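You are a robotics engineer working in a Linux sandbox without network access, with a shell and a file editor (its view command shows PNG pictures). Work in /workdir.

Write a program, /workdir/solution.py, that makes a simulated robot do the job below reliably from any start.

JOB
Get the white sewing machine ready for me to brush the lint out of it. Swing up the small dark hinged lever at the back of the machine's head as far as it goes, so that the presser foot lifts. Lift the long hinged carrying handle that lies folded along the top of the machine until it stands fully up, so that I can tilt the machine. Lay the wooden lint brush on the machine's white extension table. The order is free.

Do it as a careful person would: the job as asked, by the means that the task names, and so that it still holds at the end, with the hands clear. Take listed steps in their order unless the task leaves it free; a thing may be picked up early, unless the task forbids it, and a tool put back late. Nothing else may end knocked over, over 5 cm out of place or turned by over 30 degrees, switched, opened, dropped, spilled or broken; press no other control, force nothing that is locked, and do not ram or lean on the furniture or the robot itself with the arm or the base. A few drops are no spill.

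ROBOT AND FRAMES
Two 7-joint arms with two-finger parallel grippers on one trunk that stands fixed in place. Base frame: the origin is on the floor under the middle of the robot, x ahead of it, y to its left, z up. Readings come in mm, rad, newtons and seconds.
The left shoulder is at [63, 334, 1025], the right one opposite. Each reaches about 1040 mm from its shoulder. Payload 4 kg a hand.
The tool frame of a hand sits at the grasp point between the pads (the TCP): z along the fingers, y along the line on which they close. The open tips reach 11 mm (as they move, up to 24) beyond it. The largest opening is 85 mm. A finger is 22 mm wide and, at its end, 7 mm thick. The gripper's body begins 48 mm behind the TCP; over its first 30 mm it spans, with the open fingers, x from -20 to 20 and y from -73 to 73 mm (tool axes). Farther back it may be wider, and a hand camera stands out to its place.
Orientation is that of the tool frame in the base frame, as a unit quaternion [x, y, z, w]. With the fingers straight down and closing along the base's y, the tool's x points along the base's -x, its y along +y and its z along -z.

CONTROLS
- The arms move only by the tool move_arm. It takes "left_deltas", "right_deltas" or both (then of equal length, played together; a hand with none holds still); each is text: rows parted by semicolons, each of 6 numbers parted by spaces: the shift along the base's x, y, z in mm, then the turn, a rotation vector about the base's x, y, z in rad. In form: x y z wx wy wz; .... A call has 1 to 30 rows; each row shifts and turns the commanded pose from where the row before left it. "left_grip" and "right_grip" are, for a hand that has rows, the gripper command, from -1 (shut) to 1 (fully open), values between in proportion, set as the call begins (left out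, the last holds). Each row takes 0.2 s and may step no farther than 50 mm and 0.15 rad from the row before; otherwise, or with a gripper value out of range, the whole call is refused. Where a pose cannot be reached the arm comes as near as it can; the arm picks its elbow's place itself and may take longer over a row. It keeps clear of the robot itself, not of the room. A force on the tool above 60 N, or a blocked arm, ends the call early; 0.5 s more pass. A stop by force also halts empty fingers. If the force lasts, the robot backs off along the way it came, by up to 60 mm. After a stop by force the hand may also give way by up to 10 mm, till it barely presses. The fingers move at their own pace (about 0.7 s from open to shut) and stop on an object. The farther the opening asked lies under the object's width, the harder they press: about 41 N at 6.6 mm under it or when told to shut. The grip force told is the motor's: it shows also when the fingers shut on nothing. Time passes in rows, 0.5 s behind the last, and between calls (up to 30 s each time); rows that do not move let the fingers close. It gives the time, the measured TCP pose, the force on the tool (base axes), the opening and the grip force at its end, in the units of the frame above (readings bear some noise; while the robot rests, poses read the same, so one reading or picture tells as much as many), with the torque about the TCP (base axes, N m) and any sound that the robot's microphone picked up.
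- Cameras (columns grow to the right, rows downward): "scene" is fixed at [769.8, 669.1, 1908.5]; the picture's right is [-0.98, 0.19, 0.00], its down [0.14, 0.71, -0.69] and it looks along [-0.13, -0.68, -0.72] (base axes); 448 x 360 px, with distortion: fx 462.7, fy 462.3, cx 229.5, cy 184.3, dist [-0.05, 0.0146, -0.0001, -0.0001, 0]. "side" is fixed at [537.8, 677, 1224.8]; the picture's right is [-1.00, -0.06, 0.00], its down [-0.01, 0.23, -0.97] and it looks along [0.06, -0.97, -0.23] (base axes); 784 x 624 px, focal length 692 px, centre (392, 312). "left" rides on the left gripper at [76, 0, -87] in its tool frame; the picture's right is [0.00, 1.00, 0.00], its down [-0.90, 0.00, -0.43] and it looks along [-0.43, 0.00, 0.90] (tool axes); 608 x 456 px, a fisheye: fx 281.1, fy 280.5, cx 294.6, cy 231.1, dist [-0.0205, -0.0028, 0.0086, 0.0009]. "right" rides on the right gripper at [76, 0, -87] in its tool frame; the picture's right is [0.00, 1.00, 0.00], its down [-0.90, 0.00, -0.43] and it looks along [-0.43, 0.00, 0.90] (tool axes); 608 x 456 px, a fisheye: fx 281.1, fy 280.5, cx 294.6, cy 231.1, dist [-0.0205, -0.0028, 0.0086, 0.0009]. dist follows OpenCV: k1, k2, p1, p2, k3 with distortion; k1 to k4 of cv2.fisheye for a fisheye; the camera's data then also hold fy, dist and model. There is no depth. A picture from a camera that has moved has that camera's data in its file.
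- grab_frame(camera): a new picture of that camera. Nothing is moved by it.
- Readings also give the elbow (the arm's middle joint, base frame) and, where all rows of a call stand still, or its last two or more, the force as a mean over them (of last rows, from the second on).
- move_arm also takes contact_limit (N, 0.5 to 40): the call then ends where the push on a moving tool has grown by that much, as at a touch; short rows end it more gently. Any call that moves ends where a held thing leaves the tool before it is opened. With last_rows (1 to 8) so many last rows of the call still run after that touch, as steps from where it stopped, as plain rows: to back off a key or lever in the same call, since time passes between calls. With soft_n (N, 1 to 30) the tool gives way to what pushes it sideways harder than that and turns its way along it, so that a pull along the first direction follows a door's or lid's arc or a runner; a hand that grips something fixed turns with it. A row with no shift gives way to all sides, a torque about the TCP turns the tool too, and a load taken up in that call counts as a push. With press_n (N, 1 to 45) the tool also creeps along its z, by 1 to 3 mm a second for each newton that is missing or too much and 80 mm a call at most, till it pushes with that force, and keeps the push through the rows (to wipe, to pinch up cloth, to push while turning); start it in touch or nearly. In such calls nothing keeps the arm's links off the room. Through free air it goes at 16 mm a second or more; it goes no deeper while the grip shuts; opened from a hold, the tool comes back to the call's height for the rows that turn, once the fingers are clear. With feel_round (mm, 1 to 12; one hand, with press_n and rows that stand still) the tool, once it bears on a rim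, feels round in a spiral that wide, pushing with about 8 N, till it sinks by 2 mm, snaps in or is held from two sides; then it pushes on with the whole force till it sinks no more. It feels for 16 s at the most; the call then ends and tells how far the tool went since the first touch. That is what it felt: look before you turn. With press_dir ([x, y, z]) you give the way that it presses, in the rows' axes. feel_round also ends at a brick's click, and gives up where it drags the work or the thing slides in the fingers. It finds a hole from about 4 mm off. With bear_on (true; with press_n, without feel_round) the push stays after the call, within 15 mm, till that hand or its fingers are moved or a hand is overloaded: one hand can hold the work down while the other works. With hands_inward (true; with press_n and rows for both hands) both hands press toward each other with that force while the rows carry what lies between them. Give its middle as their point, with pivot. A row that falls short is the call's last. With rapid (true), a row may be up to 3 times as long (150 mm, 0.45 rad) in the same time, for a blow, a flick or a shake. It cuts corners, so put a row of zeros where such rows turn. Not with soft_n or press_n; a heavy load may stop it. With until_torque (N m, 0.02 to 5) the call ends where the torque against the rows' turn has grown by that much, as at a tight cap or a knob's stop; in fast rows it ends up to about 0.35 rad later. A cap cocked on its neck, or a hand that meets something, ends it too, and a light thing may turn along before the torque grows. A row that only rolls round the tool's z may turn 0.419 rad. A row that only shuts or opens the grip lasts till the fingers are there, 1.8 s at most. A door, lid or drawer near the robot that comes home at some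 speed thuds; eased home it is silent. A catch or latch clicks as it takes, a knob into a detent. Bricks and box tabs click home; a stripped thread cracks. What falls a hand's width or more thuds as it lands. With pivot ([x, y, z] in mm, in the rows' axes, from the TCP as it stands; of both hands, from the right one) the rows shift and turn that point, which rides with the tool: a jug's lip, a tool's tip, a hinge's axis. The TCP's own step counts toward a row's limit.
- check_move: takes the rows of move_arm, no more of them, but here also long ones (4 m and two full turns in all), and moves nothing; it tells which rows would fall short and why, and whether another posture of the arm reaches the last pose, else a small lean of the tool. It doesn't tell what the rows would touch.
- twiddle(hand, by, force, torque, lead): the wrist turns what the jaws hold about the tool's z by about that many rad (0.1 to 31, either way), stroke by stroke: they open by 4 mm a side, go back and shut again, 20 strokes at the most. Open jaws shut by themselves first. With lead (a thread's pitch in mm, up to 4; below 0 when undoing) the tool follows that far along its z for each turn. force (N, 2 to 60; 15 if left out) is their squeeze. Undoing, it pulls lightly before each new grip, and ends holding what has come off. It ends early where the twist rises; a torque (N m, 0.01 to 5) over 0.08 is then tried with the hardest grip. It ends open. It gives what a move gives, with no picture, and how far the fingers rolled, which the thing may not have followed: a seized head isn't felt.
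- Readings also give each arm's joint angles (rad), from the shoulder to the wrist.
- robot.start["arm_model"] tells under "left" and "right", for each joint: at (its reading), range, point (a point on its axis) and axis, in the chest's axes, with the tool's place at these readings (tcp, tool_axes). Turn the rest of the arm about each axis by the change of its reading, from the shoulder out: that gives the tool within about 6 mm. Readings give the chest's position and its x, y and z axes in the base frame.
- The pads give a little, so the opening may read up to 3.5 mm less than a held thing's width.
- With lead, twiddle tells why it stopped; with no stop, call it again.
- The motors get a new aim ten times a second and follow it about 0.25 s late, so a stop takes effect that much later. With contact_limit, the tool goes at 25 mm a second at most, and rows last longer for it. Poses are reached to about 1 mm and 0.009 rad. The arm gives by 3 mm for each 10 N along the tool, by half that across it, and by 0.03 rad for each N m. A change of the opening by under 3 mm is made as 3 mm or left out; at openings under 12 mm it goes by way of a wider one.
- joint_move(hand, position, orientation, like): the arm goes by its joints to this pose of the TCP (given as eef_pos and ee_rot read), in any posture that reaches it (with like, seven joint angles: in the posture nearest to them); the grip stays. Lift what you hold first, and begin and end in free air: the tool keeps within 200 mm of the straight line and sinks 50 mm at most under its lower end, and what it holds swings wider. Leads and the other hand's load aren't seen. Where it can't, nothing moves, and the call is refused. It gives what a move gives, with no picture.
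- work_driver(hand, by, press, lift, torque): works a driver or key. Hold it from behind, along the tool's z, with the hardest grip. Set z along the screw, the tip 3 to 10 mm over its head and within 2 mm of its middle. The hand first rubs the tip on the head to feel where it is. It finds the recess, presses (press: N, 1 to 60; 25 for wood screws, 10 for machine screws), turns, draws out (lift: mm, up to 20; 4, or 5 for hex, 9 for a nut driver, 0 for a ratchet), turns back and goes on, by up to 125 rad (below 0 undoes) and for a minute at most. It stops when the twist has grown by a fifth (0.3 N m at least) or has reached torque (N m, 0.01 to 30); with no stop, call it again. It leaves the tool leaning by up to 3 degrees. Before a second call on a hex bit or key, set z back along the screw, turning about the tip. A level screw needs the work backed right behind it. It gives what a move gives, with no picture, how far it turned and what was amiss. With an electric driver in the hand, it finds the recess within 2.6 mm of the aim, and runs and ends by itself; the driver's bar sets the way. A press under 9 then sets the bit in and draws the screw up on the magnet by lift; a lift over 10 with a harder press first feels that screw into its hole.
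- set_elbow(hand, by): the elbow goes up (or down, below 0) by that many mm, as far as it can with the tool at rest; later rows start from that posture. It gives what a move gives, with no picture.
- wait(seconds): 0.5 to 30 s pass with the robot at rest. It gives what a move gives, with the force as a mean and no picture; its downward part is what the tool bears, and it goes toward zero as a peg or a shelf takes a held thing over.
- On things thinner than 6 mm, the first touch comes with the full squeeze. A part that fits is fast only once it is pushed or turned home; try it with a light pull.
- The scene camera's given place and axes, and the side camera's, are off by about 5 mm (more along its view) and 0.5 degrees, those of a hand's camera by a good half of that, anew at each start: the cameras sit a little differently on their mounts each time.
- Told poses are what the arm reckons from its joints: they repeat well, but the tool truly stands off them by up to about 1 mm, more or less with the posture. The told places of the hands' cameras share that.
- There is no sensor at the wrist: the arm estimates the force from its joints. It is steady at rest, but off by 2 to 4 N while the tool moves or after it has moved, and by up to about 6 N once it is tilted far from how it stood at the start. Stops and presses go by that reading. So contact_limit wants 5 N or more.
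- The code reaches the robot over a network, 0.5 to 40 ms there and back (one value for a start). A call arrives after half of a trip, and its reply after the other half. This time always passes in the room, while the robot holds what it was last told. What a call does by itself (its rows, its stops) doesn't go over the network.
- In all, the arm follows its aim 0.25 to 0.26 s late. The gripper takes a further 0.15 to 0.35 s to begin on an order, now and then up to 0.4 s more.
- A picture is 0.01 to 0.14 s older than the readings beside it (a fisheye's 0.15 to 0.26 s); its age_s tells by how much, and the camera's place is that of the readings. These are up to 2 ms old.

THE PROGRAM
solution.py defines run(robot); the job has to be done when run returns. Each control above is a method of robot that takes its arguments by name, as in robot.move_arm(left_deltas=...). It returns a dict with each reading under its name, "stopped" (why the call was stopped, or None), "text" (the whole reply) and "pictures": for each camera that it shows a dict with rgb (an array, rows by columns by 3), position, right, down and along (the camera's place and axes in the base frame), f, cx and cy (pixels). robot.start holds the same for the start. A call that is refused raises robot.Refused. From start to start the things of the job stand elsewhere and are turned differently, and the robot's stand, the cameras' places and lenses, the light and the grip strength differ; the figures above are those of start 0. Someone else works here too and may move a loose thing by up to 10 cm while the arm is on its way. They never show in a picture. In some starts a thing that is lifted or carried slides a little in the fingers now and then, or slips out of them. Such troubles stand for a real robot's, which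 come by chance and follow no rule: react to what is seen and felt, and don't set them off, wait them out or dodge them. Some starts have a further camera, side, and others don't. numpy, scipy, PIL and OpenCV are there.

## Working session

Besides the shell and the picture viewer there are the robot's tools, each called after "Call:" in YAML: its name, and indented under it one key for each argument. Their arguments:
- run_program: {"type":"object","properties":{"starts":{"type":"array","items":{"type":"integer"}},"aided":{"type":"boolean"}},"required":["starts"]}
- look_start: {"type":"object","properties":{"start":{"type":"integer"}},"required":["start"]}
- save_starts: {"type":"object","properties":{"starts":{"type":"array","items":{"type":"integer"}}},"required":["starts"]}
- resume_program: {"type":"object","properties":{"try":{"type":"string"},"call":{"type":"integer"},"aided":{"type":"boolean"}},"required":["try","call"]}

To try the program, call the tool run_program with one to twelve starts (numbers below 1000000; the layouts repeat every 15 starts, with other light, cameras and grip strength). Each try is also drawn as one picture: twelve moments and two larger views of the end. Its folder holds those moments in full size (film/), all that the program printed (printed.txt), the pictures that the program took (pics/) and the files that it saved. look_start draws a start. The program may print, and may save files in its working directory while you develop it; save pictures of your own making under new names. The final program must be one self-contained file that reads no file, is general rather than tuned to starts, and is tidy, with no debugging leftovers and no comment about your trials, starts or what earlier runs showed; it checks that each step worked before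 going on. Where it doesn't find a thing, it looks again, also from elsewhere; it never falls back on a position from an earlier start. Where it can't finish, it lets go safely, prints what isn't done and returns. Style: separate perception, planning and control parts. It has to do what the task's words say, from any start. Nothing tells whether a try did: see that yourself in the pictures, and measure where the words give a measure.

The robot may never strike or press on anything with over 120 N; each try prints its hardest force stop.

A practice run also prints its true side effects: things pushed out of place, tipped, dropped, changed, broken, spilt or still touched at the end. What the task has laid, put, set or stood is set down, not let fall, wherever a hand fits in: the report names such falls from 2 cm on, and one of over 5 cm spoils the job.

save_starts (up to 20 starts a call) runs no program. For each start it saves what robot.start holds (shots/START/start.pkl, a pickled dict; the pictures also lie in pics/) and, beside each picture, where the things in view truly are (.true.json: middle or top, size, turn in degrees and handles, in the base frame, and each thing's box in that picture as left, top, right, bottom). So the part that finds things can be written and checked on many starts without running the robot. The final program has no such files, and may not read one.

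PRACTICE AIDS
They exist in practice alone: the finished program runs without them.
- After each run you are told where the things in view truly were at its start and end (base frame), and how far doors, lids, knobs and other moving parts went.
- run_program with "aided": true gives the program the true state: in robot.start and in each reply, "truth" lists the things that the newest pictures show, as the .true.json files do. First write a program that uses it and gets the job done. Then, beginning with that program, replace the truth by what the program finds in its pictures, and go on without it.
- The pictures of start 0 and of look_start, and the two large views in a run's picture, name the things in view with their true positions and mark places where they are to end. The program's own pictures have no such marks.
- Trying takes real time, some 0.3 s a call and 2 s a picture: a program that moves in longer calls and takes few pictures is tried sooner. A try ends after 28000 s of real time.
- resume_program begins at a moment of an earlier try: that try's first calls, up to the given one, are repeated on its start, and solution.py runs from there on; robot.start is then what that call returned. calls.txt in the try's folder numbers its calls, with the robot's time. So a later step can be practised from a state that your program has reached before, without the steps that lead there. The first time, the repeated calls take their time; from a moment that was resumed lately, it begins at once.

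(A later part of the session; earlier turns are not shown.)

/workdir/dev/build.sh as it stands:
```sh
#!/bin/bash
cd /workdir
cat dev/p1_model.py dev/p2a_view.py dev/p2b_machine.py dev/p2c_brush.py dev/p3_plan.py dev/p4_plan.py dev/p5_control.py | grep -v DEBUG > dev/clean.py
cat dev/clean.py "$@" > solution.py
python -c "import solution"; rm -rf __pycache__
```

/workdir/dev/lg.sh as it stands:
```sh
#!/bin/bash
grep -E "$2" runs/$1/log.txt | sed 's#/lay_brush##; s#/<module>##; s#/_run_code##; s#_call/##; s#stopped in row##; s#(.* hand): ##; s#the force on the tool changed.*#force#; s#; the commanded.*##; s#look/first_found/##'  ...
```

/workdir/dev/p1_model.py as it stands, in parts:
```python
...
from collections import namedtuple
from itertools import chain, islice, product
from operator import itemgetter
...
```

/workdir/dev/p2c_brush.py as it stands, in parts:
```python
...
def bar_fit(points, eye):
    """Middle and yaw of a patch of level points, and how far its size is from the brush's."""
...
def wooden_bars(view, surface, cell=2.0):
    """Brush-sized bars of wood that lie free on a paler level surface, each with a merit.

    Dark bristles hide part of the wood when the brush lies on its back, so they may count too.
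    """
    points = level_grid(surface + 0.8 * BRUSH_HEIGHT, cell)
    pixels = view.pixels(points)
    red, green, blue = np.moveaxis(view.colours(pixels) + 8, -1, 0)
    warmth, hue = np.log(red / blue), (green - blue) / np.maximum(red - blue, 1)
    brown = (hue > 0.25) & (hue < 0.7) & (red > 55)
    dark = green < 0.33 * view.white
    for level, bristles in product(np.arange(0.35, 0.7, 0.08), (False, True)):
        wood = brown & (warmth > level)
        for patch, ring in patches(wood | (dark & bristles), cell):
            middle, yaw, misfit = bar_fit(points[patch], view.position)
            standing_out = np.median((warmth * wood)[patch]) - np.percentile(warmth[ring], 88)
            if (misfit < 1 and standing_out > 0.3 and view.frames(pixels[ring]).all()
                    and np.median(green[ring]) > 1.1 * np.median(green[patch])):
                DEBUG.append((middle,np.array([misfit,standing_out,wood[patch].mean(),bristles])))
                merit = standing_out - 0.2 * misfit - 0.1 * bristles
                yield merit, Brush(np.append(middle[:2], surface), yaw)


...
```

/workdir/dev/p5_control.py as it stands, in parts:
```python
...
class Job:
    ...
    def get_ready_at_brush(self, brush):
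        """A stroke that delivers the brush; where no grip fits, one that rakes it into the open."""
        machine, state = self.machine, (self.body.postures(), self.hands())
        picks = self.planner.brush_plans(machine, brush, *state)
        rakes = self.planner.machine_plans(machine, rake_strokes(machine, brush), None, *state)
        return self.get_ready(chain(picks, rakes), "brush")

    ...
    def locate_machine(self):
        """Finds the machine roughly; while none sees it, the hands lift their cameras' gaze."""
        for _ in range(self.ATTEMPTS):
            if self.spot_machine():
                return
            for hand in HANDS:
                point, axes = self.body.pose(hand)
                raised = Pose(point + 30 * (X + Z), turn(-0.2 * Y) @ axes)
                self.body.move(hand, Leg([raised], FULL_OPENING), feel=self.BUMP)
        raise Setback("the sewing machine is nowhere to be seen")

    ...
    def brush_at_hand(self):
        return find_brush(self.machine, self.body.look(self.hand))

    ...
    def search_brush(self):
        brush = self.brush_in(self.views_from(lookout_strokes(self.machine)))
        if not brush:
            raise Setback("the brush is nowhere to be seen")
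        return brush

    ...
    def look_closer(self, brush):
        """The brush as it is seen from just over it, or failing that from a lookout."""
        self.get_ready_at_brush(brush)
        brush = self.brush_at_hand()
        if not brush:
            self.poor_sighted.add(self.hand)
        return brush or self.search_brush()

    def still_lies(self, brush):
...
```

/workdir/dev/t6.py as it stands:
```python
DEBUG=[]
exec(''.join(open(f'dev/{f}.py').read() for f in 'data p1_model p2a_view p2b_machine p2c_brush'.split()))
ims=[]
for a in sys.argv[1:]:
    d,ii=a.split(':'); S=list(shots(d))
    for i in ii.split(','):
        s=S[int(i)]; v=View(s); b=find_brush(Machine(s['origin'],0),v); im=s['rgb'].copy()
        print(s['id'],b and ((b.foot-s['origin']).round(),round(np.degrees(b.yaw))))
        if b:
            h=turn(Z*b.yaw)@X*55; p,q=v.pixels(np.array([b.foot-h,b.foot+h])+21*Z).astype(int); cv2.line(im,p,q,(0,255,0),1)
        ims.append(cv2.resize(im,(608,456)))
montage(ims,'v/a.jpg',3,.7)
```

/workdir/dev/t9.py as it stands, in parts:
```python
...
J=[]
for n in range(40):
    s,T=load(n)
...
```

```bash
cd /workdir && dev/lg.sh 017_start0 'shot|grip/|peak' | cut -c1-110 | head -50
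```

```text
1 shot 0 scene look/spot_machine/locate_machine/_run_module_as_main
10 shot 1 right look/views_from/survey/_run_module_as_main
12 shot 2 right look/brush_in/spot_brush
13 shot 3 scene look/brush_in/spot_brush
19 shot 4 left look/brush_at_hand/look_closer/_run_module_as_main
23 shot 5 left look/brush_at_hand/still_lies/pick_brush
25 54.3 left grip/pick_brush [681.1, -41.6, 778.2] F [2.1, 1.7, 2.8] w 22.0   
32 72.3 left grip/_run_module_as_ [591.1, -16.1, 828.4] F [2.3, 0.4, 0.6] w 70.4   
35 shot 6 left look/brush_in/spot_brush
36 shot 7 scene look/brush_in/spot_brush
39 shot 8 left look/brush_at_hand/look_closer
43 shot 9 left look/brush_at_hand/still_lies/pick_brush
45 91.1 left grip/pick_brush [564.7, -29.1, 781.2] F [1.2, -1.3, 0.3] w 0.0   
46 92.4 left grip/pick_brush [564.7, -29.1, 781.2] F [1.0, -1.4, 0.2] w 56.4   
48 98.0 left grip/pick_brush [577.4, -21.9, 930.5] F [1.7, -0.1, -0.7] w 85.2   
50 shot 10 left look/brush_in/spot_brush
51 shot 11 scene look/brush_in/spot_brush
54 shot 12 left look/brush_at_hand/look_closer
58 shot 13 left look/brush_at_hand/still_lies/pick_brush
60 112.6 left grip/pick_brush [568.4, 32.7, 781.3] F [0.4, 0.1, -0.9] w 22.0   
70 145.5 left grip/set_down/deliver_brush [534.1, -228.4, 860.8] F [2.0, 1.9, 0.7] w 49.9   
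72 150.3 left grip/draw_off/set_down/deliver_brush/la [524.0, -217.1, 1009.2] F [0.4, 0.4, 1.0] w 85.2   
74 shot 14 left look/brush_in/spot_brush
78 shot 15 left look/views_from/survey/review
81 shot 16 left look/brush_in/spot_brush/review
82 shot 17 scene look/brush_in/spot_brush/review
peak 7.1
```

```bash
cd /workdir && python dev/t6.py 017_start0:6,7,9,10,13,14
```

```text
017_start0:6 None
017_start0:7 (array([-141.,  214.,    0.]), 33)
017_start0:9 (array([-137.,  220.,    0.]), 28)
017_start0:10 None
017_start0:13 (array([-133.,  283.,    0.]), 29)
017_start0:14 (array([-167.,   20.,   80.]), 130)
```

View /workdir/v/a.jpg

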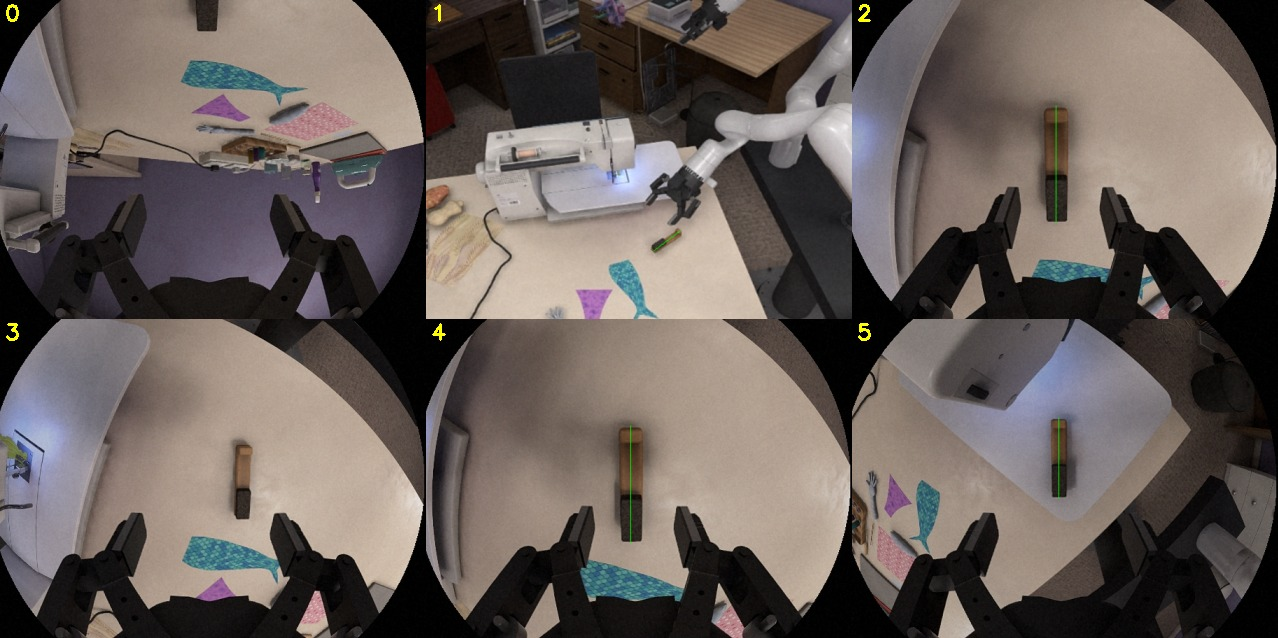

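```bash
cd /workdir && python - <<'EOF'
def sub(f,a,b):
    s=open(f).read(); assert s.count(a)==1,(f,a,s.count(a)); open(f,'w').write(s.replace(a,b))
f='dev/p2c_brush.py'
sub(f,'''            middle, yaw, misfit = bar_fit(points[patch], view.position)
            standing_out = np.median((warmth * wood)[patch]) -''','''            if wood[patch].mean() < 0.4:
                continue
            middle, yaw, misfit = bar_fit(points[patch], view.position)
            standing_out = np.median(warmth[patch & wood]) -''')
EOF
python dev/t6.py 017_start0:7,8,9,10,11,12,13,14,16,17; sed -i 's/for n in range(40):/for n in range(100):/' dev/t9.py; python dev/t9.py | cut -c1-400
```

```text
017_start0:7 (array([-141.,  214.,    0.]), 33)
017_start0:8 (array([-137.,  220.,    0.]), 28)
017_start0:9 (array([-137.,  220.,    0.]), 28)
017_start0:10 (array([-133.,  280.,    0.]), 30)
017_start0:11 (array([-137.,  277.,    0.]), 34)
017_start0:12 (array([-133.,  282.,    0.]), 29)
017_start0:13 (array([-133.,  283.,    0.]), 29)
017_start0:14 (array([-167.,   20.,   80.]), 129)
017_start0:16 None
017_start0:17 (array([-165.,   14.,   80.]), 132)
0.723421490671074
close 22 ok 22 sd [1.58 1.46 0.   1.52] max [3.49 2.39 0.   4.36] none []
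hand 89 ok 50 sd [2.79 1.48 0.   1.26] max [8.96 4.5  0.   3.46] none 
left 100 ok 98 sd [4.45 3.45 0.   1.21] max [26.77 10.09  0.    3.83] none ['27', '71']
right 100 ok 58 sd [5.57 4.78 0.   1.66] max [18.41 22.61  0.    4.62] none 
scene 108 ok 106 sd [6.94 7.5  0.   1.1 ] max [27.62 20.58  0.    8.5 ] none ['006_start10:23', '006_start6:26']
side 104 ok 104 sd [6.32 7.9  0.   3.3 ] max [18.77 34.62  0.   10.27] none 
[[0.02 0.3  0.43 0.  ]
 [0.12 0.4  0.73 0.  ]
 [0.37 0.47 1.   0.  ]
 [0.9  0.53 1.   1.  ]
 [1.   0.62 1.   1.  ]]
55 left [280. 538.  21.] [0.51 0.38 1.   0.  ]
72 side [ 21. -37. 101.] [0.75 0.4  0.84 1.  ]
77 scene [204. 572.  21.] [0.79 0.33 1.   0.  ]
3
```

```bash
cd /workdir && python - <<'EOF'
def sub(f,a,b):
    s=open(f).read(); assert s.count(a)==1,(f,a,s.count(a)); open(f,'w').write(s.replace(a,b))
f='dev/p5_control.py'
sub(f,'''        self.get_ready_at_brush(brush)
        brush = self.brush_at_hand()
        if not brush:
            self.poor_sighted.add(self.hand)
        return brush or self.search_brush()
''','''        with suppress(Setback):
            self.get_ready_at_brush(brush)
            brush = self.brush_at_hand()
            if brush:
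                return brush
            self.poor_sighted.add(self.hand)
        return self.search_brush()
''')
sub(f,"""Finds the machine roughly; while none sees it, the hands lift their cameras' gaze.""","""Finds the machine roughly. If no camera sees it, the hands tilt theirs up and look again.""")
sub('dev/p1_model.py','from itertools','from contextlib import suppress\nfrom itertools')
EOF
dev/build.sh; wc solution.py; awk 'length>100{print FNR": "length": "$0}' solution.py; python -m pyflakes solution.py 2>&1 | head; python - <<'EOF'
import ast,re,collections
s=open('/workdir/solution.py').read(); t=ast.parse(s)
names=[n.name for n in ast.walk(t) if isinstance(n,(ast.FunctionDef,ast.ClassDef))]+[n.id for n in ast.walk(t) if isinstance(n,ast.Name) and isinstance(n.ctx,ast.Store)]+[n.attr for n in ast.walk(t) if isinstance(n,ast.Attribute) and isinstance(n.ctx,ast.Store)]+[a.name for n in ast.walk(t) if isinstance(n,ast.ImportFrom) for a in n.names]
print([n for n in set(names) if len(re.findall(r'\b'+n+r'\b',s))<2])
EOF
sed -n '/^# Control/,$p' solution.py | sed -n '75,400p'
```

```text
 1289  6664 58926 solution.py
270: 101:     """The nearest clear step to lighter for each edge: its pixel, its normal, and if it is there."""
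813: 105:                 steps = [pose] if last is None else between(last, pose, step_count(last, pose, 25, 0.15))
1126: 103:         """Finds the machine roughly. If no camera sees it, the hands tilt theirs up and look again."""
1259: 101:         paces = (("lift", 6, None), ("carry", 14, None), ("rise", 10, None), ("cross", 5, self.BUMP))
python3.13: No module named pyflakes
[]

class Job:
    """The three steps, each one checked by sight and retried if it did not work."""

    ROUNDS = 2
    ATTEMPTS = 5
    BUMP = 12.0
    TOUCH = 7.0

    def __init__(self, robot):
        self.body, self.planner = Body(robot), Planner(robot.start)
        self.fixed_cameras = [name for name in robot.start["pictures"] if name not in HANDS]
        self.machine, self.hand = None, "right"
        self.poor_sighted = set()
        self.brush_is_laid = False

    # ----- the whole job

    def undone(self):
        """The steps that are not known to be done, by what is still amiss."""
        steps = {}
        if not (self.machine and self.machine.lever_is_up):
            steps["the presser foot lever is not fully up"] = self.raise_lever
        if not (self.machine and self.machine.handle_is_up):
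            steps["the carrying handle is not fully up"] = self.raise_handle
        if not self.brush_is_laid:
            steps["the lint brush does not lie on the extension table"] = self.lay_brush
        return steps

    def do(self):
        self.locate_machine()
        self.survey()
        for _ in range(self.ROUNDS):
            for step in self.undone().values():
                self.persist(step)
            self.review()
            if not self.undone():
                return

    def persist(self, step):
        for _ in range(self.ATTEMPTS):
            try:
                return step()
            except Setback as setback:
                print(f"Setback: {setback}.")

    def review(self):
        """Takes the hand clear and sees whether everything still holds."""
        self.survey()
        self.park(self.hand)
        brush = self.spot_brush()
        if brush:
            self.brush_is_laid = lies_on_table(self.machine, brush)

    # ----- getting about

    def hands(self):
        """The hand at work first, unless only the other one's camera has served well."""
        return sorted([self.hand, other_hand(self.hand)], key=self.poor_sighted.__contains__)

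    def travel(self, hand, goal, pose=None):
        """Takes an arm to a posture through free air; False if no way is found."""
        arm = self.planner.arms[hand]
        postures = self.body.postures()
        room = self.planner.room(hand, self.machine, other_posture=postures[other_hand(hand)])
        route = self.planner.route(hand, room, postures[hand], goal)
        if route is None:
            return False
        stops = np.vstack([np.linspace(a, b, 2 + int(np.abs(b - a).max() / 1.2))[1:]
                           for a, b in zip([postures[hand]] + route, route)])
        poses = [arm.pose(stop) for stop in stops[:-1]] + [pose or arm.pose(goal)]
        return all(self.body.move_joints(hand, *stop) for stop in zip(poses, stops))

    def park(self, hand):
        parked = self.planner.parked(hand)
        return np.abs(self.body.postures()[hand] - parked).max() < 0.2 or self.travel(hand, parked)

    def get_ready(self, plans, purpose):
        """Goes to the start of the first plan that can be reached, and returns its stroke."""
        for plan in islice(plans, 8):
            if (self.park(other_hand(plan.hand))
                    and self.travel(plan.hand, plan.posture, plan.stroke["ready"].poses[0])):
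                self.hand = plan.hand
                return plan.stroke
        raise Setback(f"no arm finds a free way to the {purpose}")

    def get_ready_at_machine(self, strokes, part, hands):
        plans = self.planner.machine_plans(self.machine, strokes, part, self.body.postures(), hands)
        return self.get_ready(plans, part)

    def get_ready_at_brush(self, brush):
        """A stroke that delivers the brush; where no grip fits, one that rakes it into the open."""
        machine, state = self.machine, (self.body.postures(), self.hands())
        picks = self.planner.brush_plans(machine, brush, *state)
        rakes = self.planner.machine_plans(machine, rake_strokes(machine, brush), None, *state)
        return self.get_ready(chain(picks, rakes), "brush")

    def retrace(self, stroke, first, stopped):
        """Goes back from where the leg named stopped was cut short to the leg named first."""
        names = list(stroke)
        passed = [pose for name in names[names.index(first):names.index(stopped)]
                  for pose in stroke[name].poses]
        poses, opening = stroke[stopped]
        passed += poses[:np.argmin([self.body.distance(self.hand, pose) for pose in poses])]
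        self.body.move(self.hand, Leg(passed[::-1], opening), 8)

    # ----- looking

    def views_from(self, strokes):
        """Looks from one viewpoint after another, with each hand that can reach it."""
        for stroke, hand in sorted(product(strokes, self.hands()),
                                   key=lambda option: option[1] in self.poor_sighted):
            try:
                self.get_ready_at_machine([stroke], "viewpoint", [hand])
            except Setback:
                continue
            yield self.body.look(self.hand)

    def spot_machine(self):
        for camera in self.fixed_cameras + self.hands():
            machine = find_machine(self.body.look(camera))
            if machine:
                self.machine = machine
                return True
        return False

    def locate_machine(self):
        """Finds the machine roughly. If no camera sees it, the hands tilt theirs up and look again."""
        for _ in range(self.ATTEMPTS):
            if self.spot_machine():
                return
            for hand in HANDS:
                point, axes = self.body.pose(hand)
                raised = Pose(point + 30 * (X + Z), turn(-0.2 * Y) @ axes)
                self.body.move(hand, Leg([raised], FULL_OPENING), feel=self.BUMP)
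        raise Setback("the sewing machine is nowhere to be seen")

    def survey(self):
        """Reads the machine's place and its two angles from close by."""
        for _ in range(self.ROUNDS):
            for view in self.views_from(survey_strokes(self.machine)):
                machine = read_machine(self.machine, view)
                if machine:
                    self.machine = machine
                    return
                self.poor_sighted.add(self.hand)
                believed = self.machine.origin
                if self.spot_machine() and np.linalg.norm(self.machine.origin - believed) > 40:
                    break
        raise Setback("the machine cannot be made out from close by")

    def brush_in(self, views):
        return next(filter(None, (find_brush(self.machine, view) for view in views)), None)

    def brush_at_hand(self):
        return find_brush(self.machine, self.body.look(self.hand))

    def spot_brush(self):
        cameras = [self.hand, *self.fixed_cameras, other_hand(self.hand)]
        return self.brush_in(map(self.body.look, cameras))

    def search_brush(self):
        brush = self.brush_in(self.views_from(lookout_strokes(self.machine)))
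        if not brush:
            raise Setback("the brush is nowhere to be seen")
        return brush

    # ----- the hinged parts

    def raise_lever(self):
        self.swing_up("lever", lever_strokes)
        if not self.machine.lever_is_up:
            raise Setback("the lever did not stay fully up")

    def raise_handle(self):
        self.swing_up("handle", handle_strokes)
        if not self.machine.handle_is_up:
            raise Setback("the handle did not stay fully up")

    def swing_up(self, part, strokes):
        """Checks its aim, swings the part up, eases it against its stop and reads its angle."""
        body = self.body
        stroke = self.get_ready_at_machine(strokes(self.machine), part, self.hands())
        if not (self.hand in self.poor_sighted or still_stands(self.machine, body.look(self.hand))):
            self.survey()
            stroke = self.get_ready_at_machine(strokes(self.machine), part, self.hands())
        if not body.move(self.hand, stroke["enter"], 4, self.BUMP):
            self.retrace(stroke, "ready", "enter")
        elif (body.move(self.hand, stroke["swing"], 4, self.BUMP)
              or body.distance(self.hand, stroke["swing"].poses[-1]) < 10):
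            body.ease(self.hand, stroke["seat"], self.TOUCH)
            body.move(self.hand, stroke["leave"], 8)
        else:
            self.retrace(stroke, "ready", "swing")
        body.grip(self.hand, FULL_OPENING)
        self.survey()

    # ----- the brush

    def lay_brush(self):
        brush = self.spot_brush() or self.search_brush()
        if not lies_on_table(self.machine, brush):
            self.deliver_brush(self.pick_brush(self.look_closer(brush)))
            brush = self.spot_brush() or self.search_brush()
        self.brush_is_laid = lies_on_table(self.machine, brush)
        if not self.brush_is_laid:
            raise Setback("the brush did not end up well on the table")

    def holds_brush(self):
        return 0.3 * BRUSH_WIDTH < self.body.opening(self.hand) < 1.6 * BRUSH_WIDTH

    def look_closer(self, brush):
        """The brush as it is seen from just over it, or failing that from a lookout."""
        with suppress(Setback):
            self.get_ready_at_brush(brush)
            brush = self.brush_at_hand()
            if brush:
                return brush
            self.poor_sighted.add(self.hand)
        return self.search_brush()

    def still_lies(self, brush):
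        seen = self.brush_at_hand()
        return same_place(brush, seen) if seen else self.hand in self.poor_sighted

    def pick_brush(self, brush):
        """Looks once more on the way down, grips, and returns the stroke to go on with."""
        body = self.body
        stroke = self.get_ready_at_brush(brush)
        if "grasp" not in stroke:
            self.rake_brush(stroke)
            raise Setback("the brush had to be drawn away from the table first")
        body.move(self.hand, stroke["near"])
        if not self.still_lies(brush):
            trouble = "the brush is no longer where it was seen"
        elif not body.move(self.hand, stroke["grasp"], 4, self.BUMP):
            trouble = "the fingers met something on their way to the brush"
        else:
            body.grip(self.hand, SHUT)
            if self.holds_brush():
                return stroke
            trouble = "the fingers missed the brush"
            body.grip(self.hand, stroke["grasp"].opening)
        self.retrace(stroke, "ready", "grasp")
        body.grip(self.hand, FULL_OPENING)
        raise Setback(trouble)

    def rake_brush(self, stroke):
        """Lowers the tips till they touch, and draws them out at that height."""
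        body = self.body
        body.grip(self.hand, SHUT)
        if body.move(self.hand, stroke["enter"], 4, self.BUMP):
            body.ease(self.hand, stroke["hook"], self.TOUCH)
        drawn = stroke["draw"].poses[0]
        drawn = shifted(drawn, (body.pose(self.hand).point - drawn.point) * Z)
        body.move(self.hand, Leg([drawn], SHUT), 4, 2 * self.BUMP)
        self.draw_off(SHUT)

    def deliver_brush(self, stroke):
        """Carries the brush to the table. If its way is blocked, it is put back where it lay."""
        paces = (("lift", 6, None), ("carry", 14, None), ("rise", 10, None), ("cross", 5, self.BUMP))
        for name, step, feel in (pace for pace in paces if pace[0] in stroke):
            arrived = self.body.move(self.hand, stroke[name], step, feel)
            if not self.holds_brush():
                self.draw_off(SHUT)
                raise Setback("the brush slipped out of the fingers")
            if not arrived:
                self.retrace(stroke, "lift", name)
                self.set_down(stroke["grasp"].poses[0])
                raise Setback("the brush met something on its way")
        self.set_down(stroke["lower"].poses[0])

    def set_down(self, pose):
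        self.body.ease(self.hand, Leg([shifted(pose, -12 * Z)], SHUT), self.TOUCH)
        opening = RELEASE_OPENING if self.holds_brush() else SHUT
        self.body.grip(self.hand, opening)
        self.draw_off(opening)

    def draw_off(self, opening):
        self.body.move(self.hand, Leg(way_up(self.body.pose(self.hand)), opening), 10)
        self.body.grip(self.hand, FULL_OPENING)


def run(robot):
    job = Job(robot)
    try:
        job.do()
    except (Setback, robot.Refused) as reason:
        print(f"Giving up: {reason}.")
    for shortfall in job.undone():
        print(f"Not done: {shortfall}.")
```

```bash
cd /workdir && cat dev/build.sh && wc -l dev/p*.py solution.py && awk 'length>100 {print FILENAME": "FNR": "$0}' dev/p[1-5]*.py
```

```text
#!/bin/bash
cd /workdir
cat dev/p1_model.py dev/p2a_view.py dev/p2b_machine.py dev/p2c_brush.py dev/p3_plan.py dev/p4_plan.py dev/p5_control.py | grep -v DEBUG > dev/clean.py
cat dev/clean.py "$@" > solution.py
python -c "import solution"; rm -rf __pycache__
   166 dev/p1_model.py
    13 dev/p2_stub.py
   122 dev/p2a_view.py
   108 dev/p2b_machine.py
    80 dev/p2c_brush.py
   118 dev/p3_plan.py
   334 dev/p4_plan.py
   366 dev/p5_control.py
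     5 dev/p8_alt.py
    17 dev/p8_back.py
     6 dev/p8_cal.py
    24 dev/p8_rim.py
     9 dev/p8_wash.py
    38 dev/p9_debug.py
  1289 solution.py
  2695 total
dev/p2_stub.py: 7:     return Machine(np.array(h['pivot'])-[190,0,272],0,np.radians(TRUTH['presser foot lever']['now']),np.radians(h['now']))
dev/p2a_view.py: 104:     """The nearest clear step to lighter for each edge: its pixel, its normal, and if it is there."""
dev/p4_plan.py: 224:                 steps = [pose] if last is None else between(last, pose, step_count(last, pose, 25, 0.15))
dev/p5_control.py: 203:         """Finds the machine roughly. If no camera sees it, the hands tilt theirs up and look again."""
dev/p5_control.py: 336:         paces = (("lift", 6, None), ("carry", 14, None), ("rise", 10, None), ("cross", 5, self.BUMP))
```

```bash
cd /workdir && sed -n 1,520p solution.py
```

```text
"""Get a sewing machine ready for cleaning: presser foot lever up, carrying handle up,
lint brush laid on the extension table.

Parts: shapes (what the things are like), perception (where they are), planning (how an arm
gets there without touching anything else) and control (doing and checking each step).
Lengths are in mm, angles in rad unless a name or a call says degrees.
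"""
from collections import namedtuple
from contextlib import suppress
from itertools import chain, islice, product
from operator import itemgetter

import cv2
import numpy as np
from scipy.ndimage import map_coordinates
from scipy.optimize import least_squares
from scipy.spatial.transform import Rotation

# ======================================================================================
# Geometry
# ======================================================================================

X, Y, Z = np.eye(3)
HANDS = ("left", "right")
Pose = namedtuple("Pose", "point axes")


def unit(v):
    v = np.asarray(v, float)
    return v / np.linalg.norm(v, axis=-1, keepdims=True)


def turn(rotvec):
    return Rotation.from_rotvec(rotvec).as_matrix()


def turn_between(a, b):
    """Rotation vector that takes the axes a to the axes b."""
    return Rotation.from_matrix(b @ np.swapaxes(a, -1, -2)).as_rotvec()


def tool_axes(heading, dip, roll=0.0):
    """Fingers along a heading, dipped below level; the camera is on top at no roll (degrees)."""
    level = np.column_stack([Z, -Y, X])
    return Rotation.from_euler("ZYX", [heading, dip, roll], degrees=True).as_matrix() @ level


def shifted(pose, by):
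    return Pose(pose.point + by, pose.axes)


def backed(pose, distance):
    """The pose drawn back along the fingers."""
    return shifted(pose, -distance * pose.axes[:, 2])


def between(a, b, count):
    """So many poses on the straight way from a (left out) to b."""
    spin = turn_between(a.axes, b.axes)
    return [Pose(a.point + t * (b.point - a.point), turn(t * spin) @ a.axes)
            for t in np.arange(1, count + 1) / count]


# ======================================================================================
# Shapes
# ======================================================================================
# The machine's own frame: the origin is on the desk under the head's back, x runs from the
# head toward the handwheel, y points out of the back, z is up. Both hinges run along x.

LEVER_HINGE = np.array([-6.0, 6.0, 195.0])
LEVER_TRAVEL = np.radians(60)
LEVER_ROD = np.array([[-6.3, 15, 178.5], [-6, 17.5, 168], [-5.8, 19.5, 158], [-5.5, 24, 149.5],
                      [-5.2, 30, 142], [-5, 34, 134], [-5, 35.5, 126]])
LEVER_UNDERSIDE = np.array([-5.0, 29.5, 136.5])

HANDLE_HINGE = np.array([194.0, 0.0, 272.0])
HANDLE_TRAVEL = np.radians(88)
BAR_MIDDLE = np.array([194.0, 52.0, 272.0])
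BAR_HALF = np.array([109.0, 11.0, 9.0])

ANGLE_TOLERANCE = np.radians(4)

USUAL_DESK_HEIGHT = 750.0
TABLE_TOP = 80.0
TABLE_FREE_MIDDLE = np.array([-165.0, -40.0, TABLE_TOP])
TABLE_FREE_HALF = np.array([85.0, 130.0])

MACHINE_BOXES = np.array([
    [[-84, -108, 150], [30, 8, 296]],     # head
    [[-15, 0, 253], [19, 15, 293]],       # take-up cover
    [[30, -108, 192], [335, 8, 305]],     # arm
    [[62, 0, 238], [340, 32, 259]],       # ledge under the handle
    [[208, -130, 0], [390, 46, 256]],     # pillar and handwheel
    [[165, -5, 259], [290, 40, 313]],     # thread spool
    [[-104, -178, 0], [218, 77, 19]],     # base
    [[-220, -178, 0], [218, 20, 70]],     # bed and the table's legs
    [[-254, -178, 70], [218, 96, 80]],    # extension table
], float)
TABLE_BOX = MACHINE_BOXES[-1]

# Dark strips and spots on the white machine, from a to b. ends: how many of b and a are
# clear-cut ends; bulge: how far such an end stands out toward the viewer.
Mark = namedtuple("Mark", "a b radius ends bulge", defaults=(0, 0.0))

PARTS = ("body", "lever", "handle")
BODY_MARKS = (
    Mark([-7, 9, 200], [-7, 9, 212.6], 2.8, 1),             # the lever's slot
    Mark([-8.2, 8, 216], [-8.2, 8, 239], 1.2),              # seam above it
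    Mark([8.5, 14.5, 283], [8.5, 14.5, 261.7], 1.3, 1),     # take-up slot
    Mark([49.7, 8.5, 249.5], [49.7, 8.5, 255.5], 2.1, 2),   # screw beside the handle
    Mark([254, 45, 172.6], [254, 45, 178.4], 2, 2),         # screw in the pillar
    Mark([48.7, -50, 290.7], [48.7, -50, 296.6], 6),        # thread tension knob
    Mark([-58, -22, 79], [-58, 1, 79], 1.7),                # gap at the end of the bed
    Mark([50, 6, 79.7], [160, 6, 79.7], 1.4),               # seam along the bed
)
LEVER_MARKS = (
    Mark([-6.9, 18.3, 169], [-6.9, 19.8, 158.6], 2.1),
    Mark([-6.8, 20.9, 154], [-6.3, 30.1, 141], 2.4),
    Mark([-5.8, 32.3, 137], [-4.4, 37.2, 121.6], 2.6, 1),
)
HANDLE_MARKS = (Mark([86, 52, 271.5], [301, 52, 271.5], 9.7, 2, 7.5),)

# Points on its plain white faces: along lines over the table, the head and the arm.
PLAIN_POINTS = np.vstack([np.linspace(a, b, 8) for a, b in (
    ([-230, 65, 80], [-70, 65, 80]), ([40, 65, 80], [170, 65, 80]),
    ([-210, -130, 80], [-210, 30, 80]), ([-50, 8, 175], [-50, 8, 275]),
    ([-45, -50, 291], [-45, -5, 291]), ([90, -70, 297], [240, -70, 297]))])

BRUSH_LENGTH, BRUSH_WIDTH, BRUSH_HEIGHT = 110.0, 22.0, 26.0


def swung(points, hinge, angle):
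    """Points of a hinged part at this angle, in the machine's frame."""
    return (np.asarray(points) - hinge) @ turn(X * angle).T + hinge


class Machine:
    """Where the sewing machine stands, and how far its two hinged parts are raised."""

    def __init__(self, origin, yaw, lever=0.0, handle=0.0):
        self.origin, self.yaw = np.asarray(origin, float), float(yaw)
        self.axes = turn(Z * yaw)
        self.lever, self.handle = lever, handle

    def changed(self, x=0.0, y=0.0, z=0.0, yaw=0.0, lever=0.0, handle=0.0):
        return Machine(self.origin + [x, y, z], self.yaw + yaw,
                       self.lever + lever, self.handle + handle)

    @property
    def lever_is_up(self):
        return self.lever > LEVER_TRAVEL - ANGLE_TOLERANCE

    @property
    def handle_is_up(self):
        return self.handle > HANDLE_TRAVEL - ANGLE_TOLERANCE

    def to_base(self, points):
        return np.asarray(points) @ self.axes.T + self.origin

    def to_own(self, points):
        return (np.asarray(points) - self.origin) @ self.axes

    def pose(self, own):
        return Pose(self.to_base(own.point), self.axes @ own.axes)


# ======================================================================================
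# Perception
# ======================================================================================

class View:
    """One picture with its camera."""

    def __init__(self, picture):
        self.rgb = np.asarray(picture["rgb"], np.float32)
        self.position = np.array(picture["position"], float)
        self.axes = np.array([picture["right"], picture["down"], picture["along"]], float)
        self.focal = np.array([picture["f"], picture.get("fy", picture["f"])])
        self.centre = np.array([picture["cx"], picture["cy"]]) - 0.5
        self.fisheye = picture.get("model") == "fisheye"
        self.lens = np.array(picture.get("dist", np.zeros(5)), float)
        self.white = np.percentile(self.rgb, 95)
        self.washed_out = np.mean(self.rgb.min(2) > 245) > 0.3
        self._shades = {}

    def pixels(self, points):
        """Where base-frame points lie in the picture; far outside it if they cannot be seen."""
        x, y, z = np.moveaxis((points - self.position) @ self.axes.T, -1, 0)
        radius = np.maximum(np.hypot(x, y), 1e-9)
        angle = np.arctan2(radius, z)
        if self.fisheye:
            scale = angle * np.polyval([*self.lens[::-1], 1], angle ** 2) / radius
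            u, v = x * scale, y * scale
        else:
            k1, k2, p1, p2, k3 = self.lens
            x, y = x / np.maximum(z, 1), y / np.maximum(z, 1)
            r2 = x * x + y * y
            scale = np.polyval([k3, k2, k1, 1], r2)
            u = x * scale + 2 * p1 * x * y + p2 * (r2 + 2 * x * x)
            v = y * scale + 2 * p2 * x * y + p1 * (r2 + 2 * y * y)
        pixels = np.stack([u, v], -1) * self.focal + self.centre
        return np.where(angle[..., None] < 1.05, pixels, -1e4)

    def frames(self, pixels):
        return ((pixels > 3) & (pixels < np.array(self.rgb.shape[1::-1]) - 4)).all(-1)

    def shade(self, pixels, slack=0):
        """Log brightness of the darkest spot within slack pixels; its steps defy the exposure."""
        if slack not in self._shades:
            disc = cv2.getStructuringElement(cv2.MORPH_ELLIPSE, (2 * slack + 1,) * 2)
            grey = cv2.GaussianBlur(self.rgb.mean(2), (0, 0), 0.6)
            self._shades[slack] = np.log(cv2.erode(grey, disc) + 40)
        return map_coordinates(self._shades[slack], [pixels[..., 1], pixels[..., 0]],
                               order=1, mode="nearest")

    def colours(self, pixels):
        """Red, green and blue at the pixels; black outside the picture."""
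        return np.stack([map_coordinates(channel, [pixels[..., 1], pixels[..., 0]], order=1)
                         for channel in np.moveaxis(self.rgb, -1, 0)], -1)

    def pixel_size(self, points):
        return np.linalg.norm(points - self.position, axis=-1) / self.focal[0]


def level_grid(height, cell):
    """Points of a level plane over the robot's reach; columns run along x, rows along y."""
    x, y = np.meshgrid(np.arange(100, 1400, cell), np.arange(-1000, 1000, cell))
    return np.dstack([x, y, np.full(x.shape, height)])


# ----- matching dark marks

# Points on borders from dark to light: the way to the light side, and the dark side's half width.
Edges = namedtuple("Edges", "points outward depth")


def joined(parts):
    return Edges(*(np.concatenate(field) for field in zip(*parts)))


def mark_edges(mark, a, b, eye):
    """The borders of a mark whose ends lie at a and b, as they are seen from eye."""
    axis, count = unit(b - a), int(np.clip(np.linalg.norm(np.subtract(mark.b, mark.a)) / 5, 1, 8))
    middles = a + np.outer((np.arange(count) + 0.5) / count, b - a)
    side = unit(np.cross(axis, a - eye))
    ends = np.array([b, a])[:mark.ends] + mark.bulge * np.cross(axis, side)
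    points = np.vstack([middles + mark.radius * side, middles - mark.radius * side, ends])
    outward = np.vstack([side] * count + [-side] * count + [axis, -axis][:mark.ends])
    return Edges(points, outward, np.full(len(points), mark.radius))


def machine_edges(machine, eye, parts=PARTS):
    layout = {"body": (BODY_MARKS, np.zeros(3), 0.0),
              "lever": (LEVER_MARKS, LEVER_HINGE, machine.lever),
              "handle": (HANDLE_MARKS, HANDLE_HINGE, machine.handle)}
    return joined([mark_edges(mark, *machine.to_base(swung([mark.a, mark.b], hinge, angle)), eye)
                   for marks, hinge, angle in map(layout.get, parts) for mark in marks])


def contrast(view, edges, slack):
    """How well the picture shows edges, give or take slack pixels, from -1 to 1. Takes batches."""
    size = view.pixel_size(edges.points)[..., None]
    light = view.pixels(edges.points + edges.outward * size * (2 * slack + 1))
    dark = view.pixels(edges.points - edges.outward * np.minimum(size, edges.depth[:, None]))
    step = np.clip((view.shade(light, slack) - view.shade(dark, slack)) / 0.3, -1, 1)
    return (step * (view.frames(light) & view.frames(dark))).mean(-1)


def snap(view, edges, reach):
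    """The nearest clear step to lighter for each edge: its pixel, its normal, and if it is there."""
    pixels = view.pixels(edges.points)
    normals = unit(view.pixels(edges.points + 0.2 * edges.outward) - pixels + 1e-9)
    offsets = np.arange(-reach, reach + 0.01, 0.125)
    lines = pixels[:, None] + offsets[:, None] * normals[:, None]
    lighter, darker = (np.exp(view.shade(lines + way * normals[:, None])) for way in (0.5, -0.5))
    rise = (lighter - darker) / lighter.max(1, keepdims=True)
    best = (rise * np.exp(-0.5 * (offsets / reach) ** 2)).argmax(1)
    rows = np.arange(len(best))
    found = view.frames(pixels) & (np.abs(offsets[best]) < reach) & (rise[rows, best] > 0.035)
    return lines[rows, best], normals, found


def agreement(view, edges):
    """The share of the edges in the picture's frame that show just where they should."""
    framed = view.frames(view.pixels(edges.points))
    return snap(view, edges, 2.0)[2].sum() / max(framed.sum(), 10)


# ----- the machine

def best_placing(machine, view, parts, span, step, slack):
    """The machine shifted within span, and turned a little, to where its marks show best."""
    shifts = np.array(list(product(*(np.arange(-half, half + 0.1, step) for half in span))))
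    options = []
    for twist in np.arange(-2, 3) * step / 200:
        edges = machine_edges(machine.changed(yaw=twist), view.position, parts)
        scores = contrast(view, edges._replace(points=edges.points + shifts[:, None]), slack)
        options.append((scores.max(), machine.changed(*shifts[scores.argmax()], yaw=twist)))
    return max(options, key=itemgetter(0))[1]


def best_angle(machine, view, part, travel):
    """The machine with this hinged part at the angle at which it shows best."""
    options = [machine.changed(**{part: angle - getattr(machine, part)})
               for angle in np.linspace(0, travel, 60)]
    return max(options, key=lambda m: contrast(view, machine_edges(m, view.position, [part]), 1))


def fitted(machine, view, **spreads):
    """The machine with its marks drawn onto the picture's edges, changed by about the spreads."""
    def changed(values):
        return machine.changed(**{name: value * spread
                                  for value, (name, spread) in zip(values, spreads.items())})

    def misfit(values, reach, targets, normals, found):
        pixels = view.pixels(machine_edges(changed(values), view.position).points)
        across = ((pixels - targets) * normals).sum(1)[found]
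        return np.append(across / np.hypot(1, 3 * across / reach), values)

    best = np.zeros(len(spreads))
    for reach in (4.0, 3.0, 2.0):
        matches = snap(view, machine_edges(changed(best), view.position), reach)
        best = least_squares(misfit, best, max_nfev=12, args=(reach, *matches)).x
    return changed(best)


def likeness(machine, view, *parts):
    return agreement(view, machine_edges(machine, view.position, parts))


def whiteness(machine, view):
    """The share of the machine's plain faces that looks plain, bright and no warmer than white."""
    pixels = view.pixels(machine.to_base(PLAIN_POINTS))
    red, _, blue = view.colours(pixels).T
    plain = view.shade(pixels) - view.shade(pixels, 2) < 0.15
    bright = blue > 0.45 * view.white
    return np.mean(view.frames(pixels) & plain & bright & (red < 1.3 * blue))


def dark_bars(view, height):
    """Middle and yaw of the few things at this height that look most like the handle's bar."""
    def darkness(points, yaw, alongs):
        axis = turn(Z * yaw) @ X
        side = unit(np.cross(axis, points - view.position))[:, None]
        line = points[:, None] + np.outer(alongs, axis)
        shades = [view.shade(view.pixels(line + aside * side)) for aside in (-15, 15, -4, 4)]
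        return np.clip(np.minimum(*shades[:2]) - np.maximum(*shades[2:]), 0, 0.6).mean(1)

    points = level_grid(height, 4.0)
    points = points[view.frames(view.pixels(points))]
    yaws = np.radians(np.arange(0, 180, 3))
    points = points[np.max([darkness(points, yaw, [0]) for yaw in yaws[::15]], axis=0) > 0.3]
    scores = np.array([darkness(points, yaw, np.linspace(-100, 100, 9)) for yaw in yaws])
    for _ in range(4):
        if scores.max(initial=0) > 0.25:
            row, column = np.unravel_index(scores.argmax(), scores.shape)
            yield points[column], yaws[row]
            scores[:, np.linalg.norm(points - points[column], axis=1) < 100] = 0


def find_machine(view):
    """The machine's rough place from any view of its back, found by the dark bar; or None."""
    options, parts = [], ("body", "handle")
    for handle in (0.0, HANDLE_TRAVEL):
        bar = swung(BAR_MIDDLE, HANDLE_HINGE, handle)
        for (middle, yaw), flip in product(dark_bars(view, USUAL_DESK_HEIGHT + bar[2]), (0, np.pi)):
            machine = Machine(middle - turn(Z * (yaw - flip)) @ bar, yaw - flip, handle=handle)
            if machine.to_own(view.position)[1] > 0:
                machine = best_placing(machine, view, parts, (18, 18, 0), 2.0, 1)
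                machine = fitted(machine, view, x=8, y=8, yaw=0.04)
                score = min(contrast(view, machine_edges(machine, view.position, [part]), 1)
                            for part in parts)
                options.append((score * whiteness(machine, view), machine))
    score, machine = max(options, key=itemgetter(0), default=(0, None))
    return machine if score > 0.3 else None


def read_machine(machine, view):
    """The machine's place and both angles from a close view of its back; or None."""
    machine = best_placing(machine, view, ["body"], (48, 48, 24), 6.0, 3)
    machine = best_placing(machine, view, ["body"], (10, 10, 10), 2.0, 1)
    machine = best_angle(machine, view, "lever", LEVER_TRAVEL)
    machine = best_angle(machine, view, "handle", HANDLE_TRAVEL)
    machine = fitted(machine, view, x=8, y=8, z=8, yaw=0.04, lever=0.2, handle=0.2)
    return machine if min(likeness(machine, view, part) for part in PARTS) > 0.6 else None


def still_stands(machine, view):
    """Whether a view from very close shows the machine where it is believed to be."""
    machine = best_placing(machine, view, PARTS, (6, 6, 6), 1.5, 1)
    return likeness(machine, view, *PARTS) > 0.45


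# ----- the brush

# foot: the point of the surface under its middle.
Brush = namedtuple("Brush", "foot yaw")


def bar_fit(points, eye):
    """Middle and yaw of a patch of level points, and how far its size is from the brush's."""
    middle = points.mean(0)
    axes = np.linalg.svd(points - middle, full_matrices=False)[2][:2]
    along, across = axes @ (points - middle).T
    sides_in_view = 0.4 * BRUSH_HEIGHT * np.abs(axes @ (middle - eye) / (middle - eye)[2])
    length, width = np.sqrt(12) * np.array([along.std(), across.std()]) - sides_in_view
    misfit = abs(length - BRUSH_LENGTH) / 19 + max(width - BRUSH_WIDTH, 0) / 17
    return (middle + axes[0] * (along.min() + along.max()) / 2,
            np.arctan2(axes[0, 1], axes[0, 0]), max(misfit, sides_in_view.max() / 30))


def patches(mask, cell):
    """The mask's patches of about the brush's area, each with a ring of its surroundings."""
    _, labels, stats, _ = cv2.connectedComponentsWithStats(np.uint8(mask))
    areas = stats[:, cv2.CC_STAT_AREA] * cell ** 2 / (BRUSH_LENGTH * BRUSH_WIDTH)
    for label in np.flatnonzero((areas > 0.35) & (areas < 2.5)):
        distance = cv2.distanceTransform(np.uint8(labels != label), cv2.DIST_L2, 3) * cell
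        yield labels == label, (distance > 8) & (distance < 16)


def wooden_bars(view, surface, cell=2.0):
    """Brush-sized bars of wood that lie free on a paler level surface, each with a merit.

    Dark bristles hide part of the wood when the brush lies on its back, so they may count too.
    """
    points = level_grid(surface + 0.8 * BRUSH_HEIGHT, cell)
    pixels = view.pixels(points)
    red, green, blue = np.moveaxis(view.colours(pixels) + 8, -1, 0)
    warmth, hue = np.log(red / blue), (green - blue) / np.maximum(red - blue, 1)
    brown = (hue > 0.25) & (hue < 0.7) & (red > 55)
    dark = green < 0.33 * view.white
    for level, bristles in product(np.arange(0.35, 0.7, 0.08), (False, True)):
        wood = brown & (warmth > level)
        for patch, ring in patches(wood | (dark & bristles), cell):
            if wood[patch].mean() < 0.4:
                continue
            middle, yaw, misfit = bar_fit(points[patch], view.position)
            standing_out = np.median(warmth[patch & wood]) - np.percentile(warmth[ring], 88)
            if (misfit < 1 and standing_out > 0.3 and view.frames(pixels[ring]).all()
                    and np.median(green[ring]) > 1.1 * np.median(green[patch])):
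                merit = standing_out - 0.2 * misfit - 0.1 * bristles
                yield merit, Brush(np.append(middle[:2], surface), yaw)


def find_brush(machine, view):
    """The brush, on the desk or on the extension table; or None."""
    if view.washed_out:
        return None
    eye, (low, high) = machine.to_own(view.position), TABLE_BOX
    options = []
    for level in (0.0, TABLE_TOP):
        for merit, brush in wooden_bars(view, machine.origin[2] + level):
            back = machine.to_own(brush.foot) + 0.8 * BRUSH_HEIGHT * Z
            sight = [back - BRUSH_HEIGHT * Z] if level else np.linspace(back, eye, 200)
            meets_table = ((sight > low) & (sight < high)).all(1).any()
            if meets_table == bool(level):
                options.append((merit, brush))
    return max(options, key=itemgetter(0), default=(0, None))[1]


def same_place(brush, other):
    return np.linalg.norm(other.foot - brush.foot) < 10 and abs(np.sin(other.yaw - brush.yaw)) < 0.2


def lies_on_table(machine, brush):
    """Whether the whole brush lies on the free part of the extension table."""
    half = turn(Z * brush.yaw) @ X * BRUSH_LENGTH / 2
    off = np.abs(machine.to_own([brush.foot - half, brush.foot + half]) - TABLE_FREE_MIDDLE)
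    return bool((off < [*TABLE_FREE_HALF, 10]).all())


# ======================================================================================
# Planning
# ======================================================================================

SHUT, FULL_OPENING = 0.0, 85.0


def finger_reach(opening):
    """How far the tips stand beyond the TCP: their linkage moves them out as they shut."""
    return np.sqrt(57.0 ** 2 - (opening / 2 - 5.2) ** 2) - 32.0


def hand_balls(opening):
    """Balls (x, y, z, radius; tool frame) that cover the two pads, and the rest of the hand."""
    half, tip, shut = opening / 2, finger_reach(opening), 1 - opening / FULL_OPENING
    joint = np.array([half + 25.5, tip - 51])
    knuckle = np.array([62 - 7 * shut ** 2, -87 + 24 * shut])
    pads, rest = [], []
    for sx, sy in product((-1, 1), repeat=2):
        pads += [(7 * sx, sy * (half + 4), tip - back, 5) for back in (4, 16, 28)]
        rest.append((12 * sx, sy * (half + 8), tip - 45, 8))
        rest += [(8 * sx, sy * y, z, 8) for y, z in np.linspace(joint, knuckle, 4)]
    rest += [(0, 0, -70, 24), (84, 0, -104, 26), (52, 0, -118, 14), (-42, 0, -103, 28)]
    rest += [(58, y, -153, 28) for y in (-25, 25)]
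    rest += [(0, 0, z, 42) for z in np.linspace(-112, -275, 6)]
    return np.array(pads, float), np.array(rest, float)


def placed(balls, points, axes):
    """Balls of the tool frame at each of several tool poses."""
    middles = points[:, None] + balls[:, :3] @ np.swapaxes(axes, 1, 2)
    return np.dstack([middles, np.broadcast_to(balls[:, 3], middles.shape[:2])])


class Arm:
    """Kinematics of one arm. Postures come in batches, as rows of seven joint angles."""

    TURN_WEIGHT = 300.0

    def __init__(self, start, hand):
        model = start["arm_model"][hand]
        chest_axes, chest = np.array(start["chest axes"]), np.array(start["chest position"])
        self.zero = np.array(model["at"])
        self.low, self.high = np.array(model["range"]).T
        self.joints = np.array(model["point"]) @ chest_axes + chest
        self.joint_axes = unit(np.array(model["axis"]) @ chest_axes)
        self.tcp = np.array(model["tcp"]) @ chest_axes + chest
        self.tool = Rotation.from_matrix((np.array(model["tool_axes"]) @ chest_axes).T).as_matrix()
        self.shoulder = self.joints[1]
```

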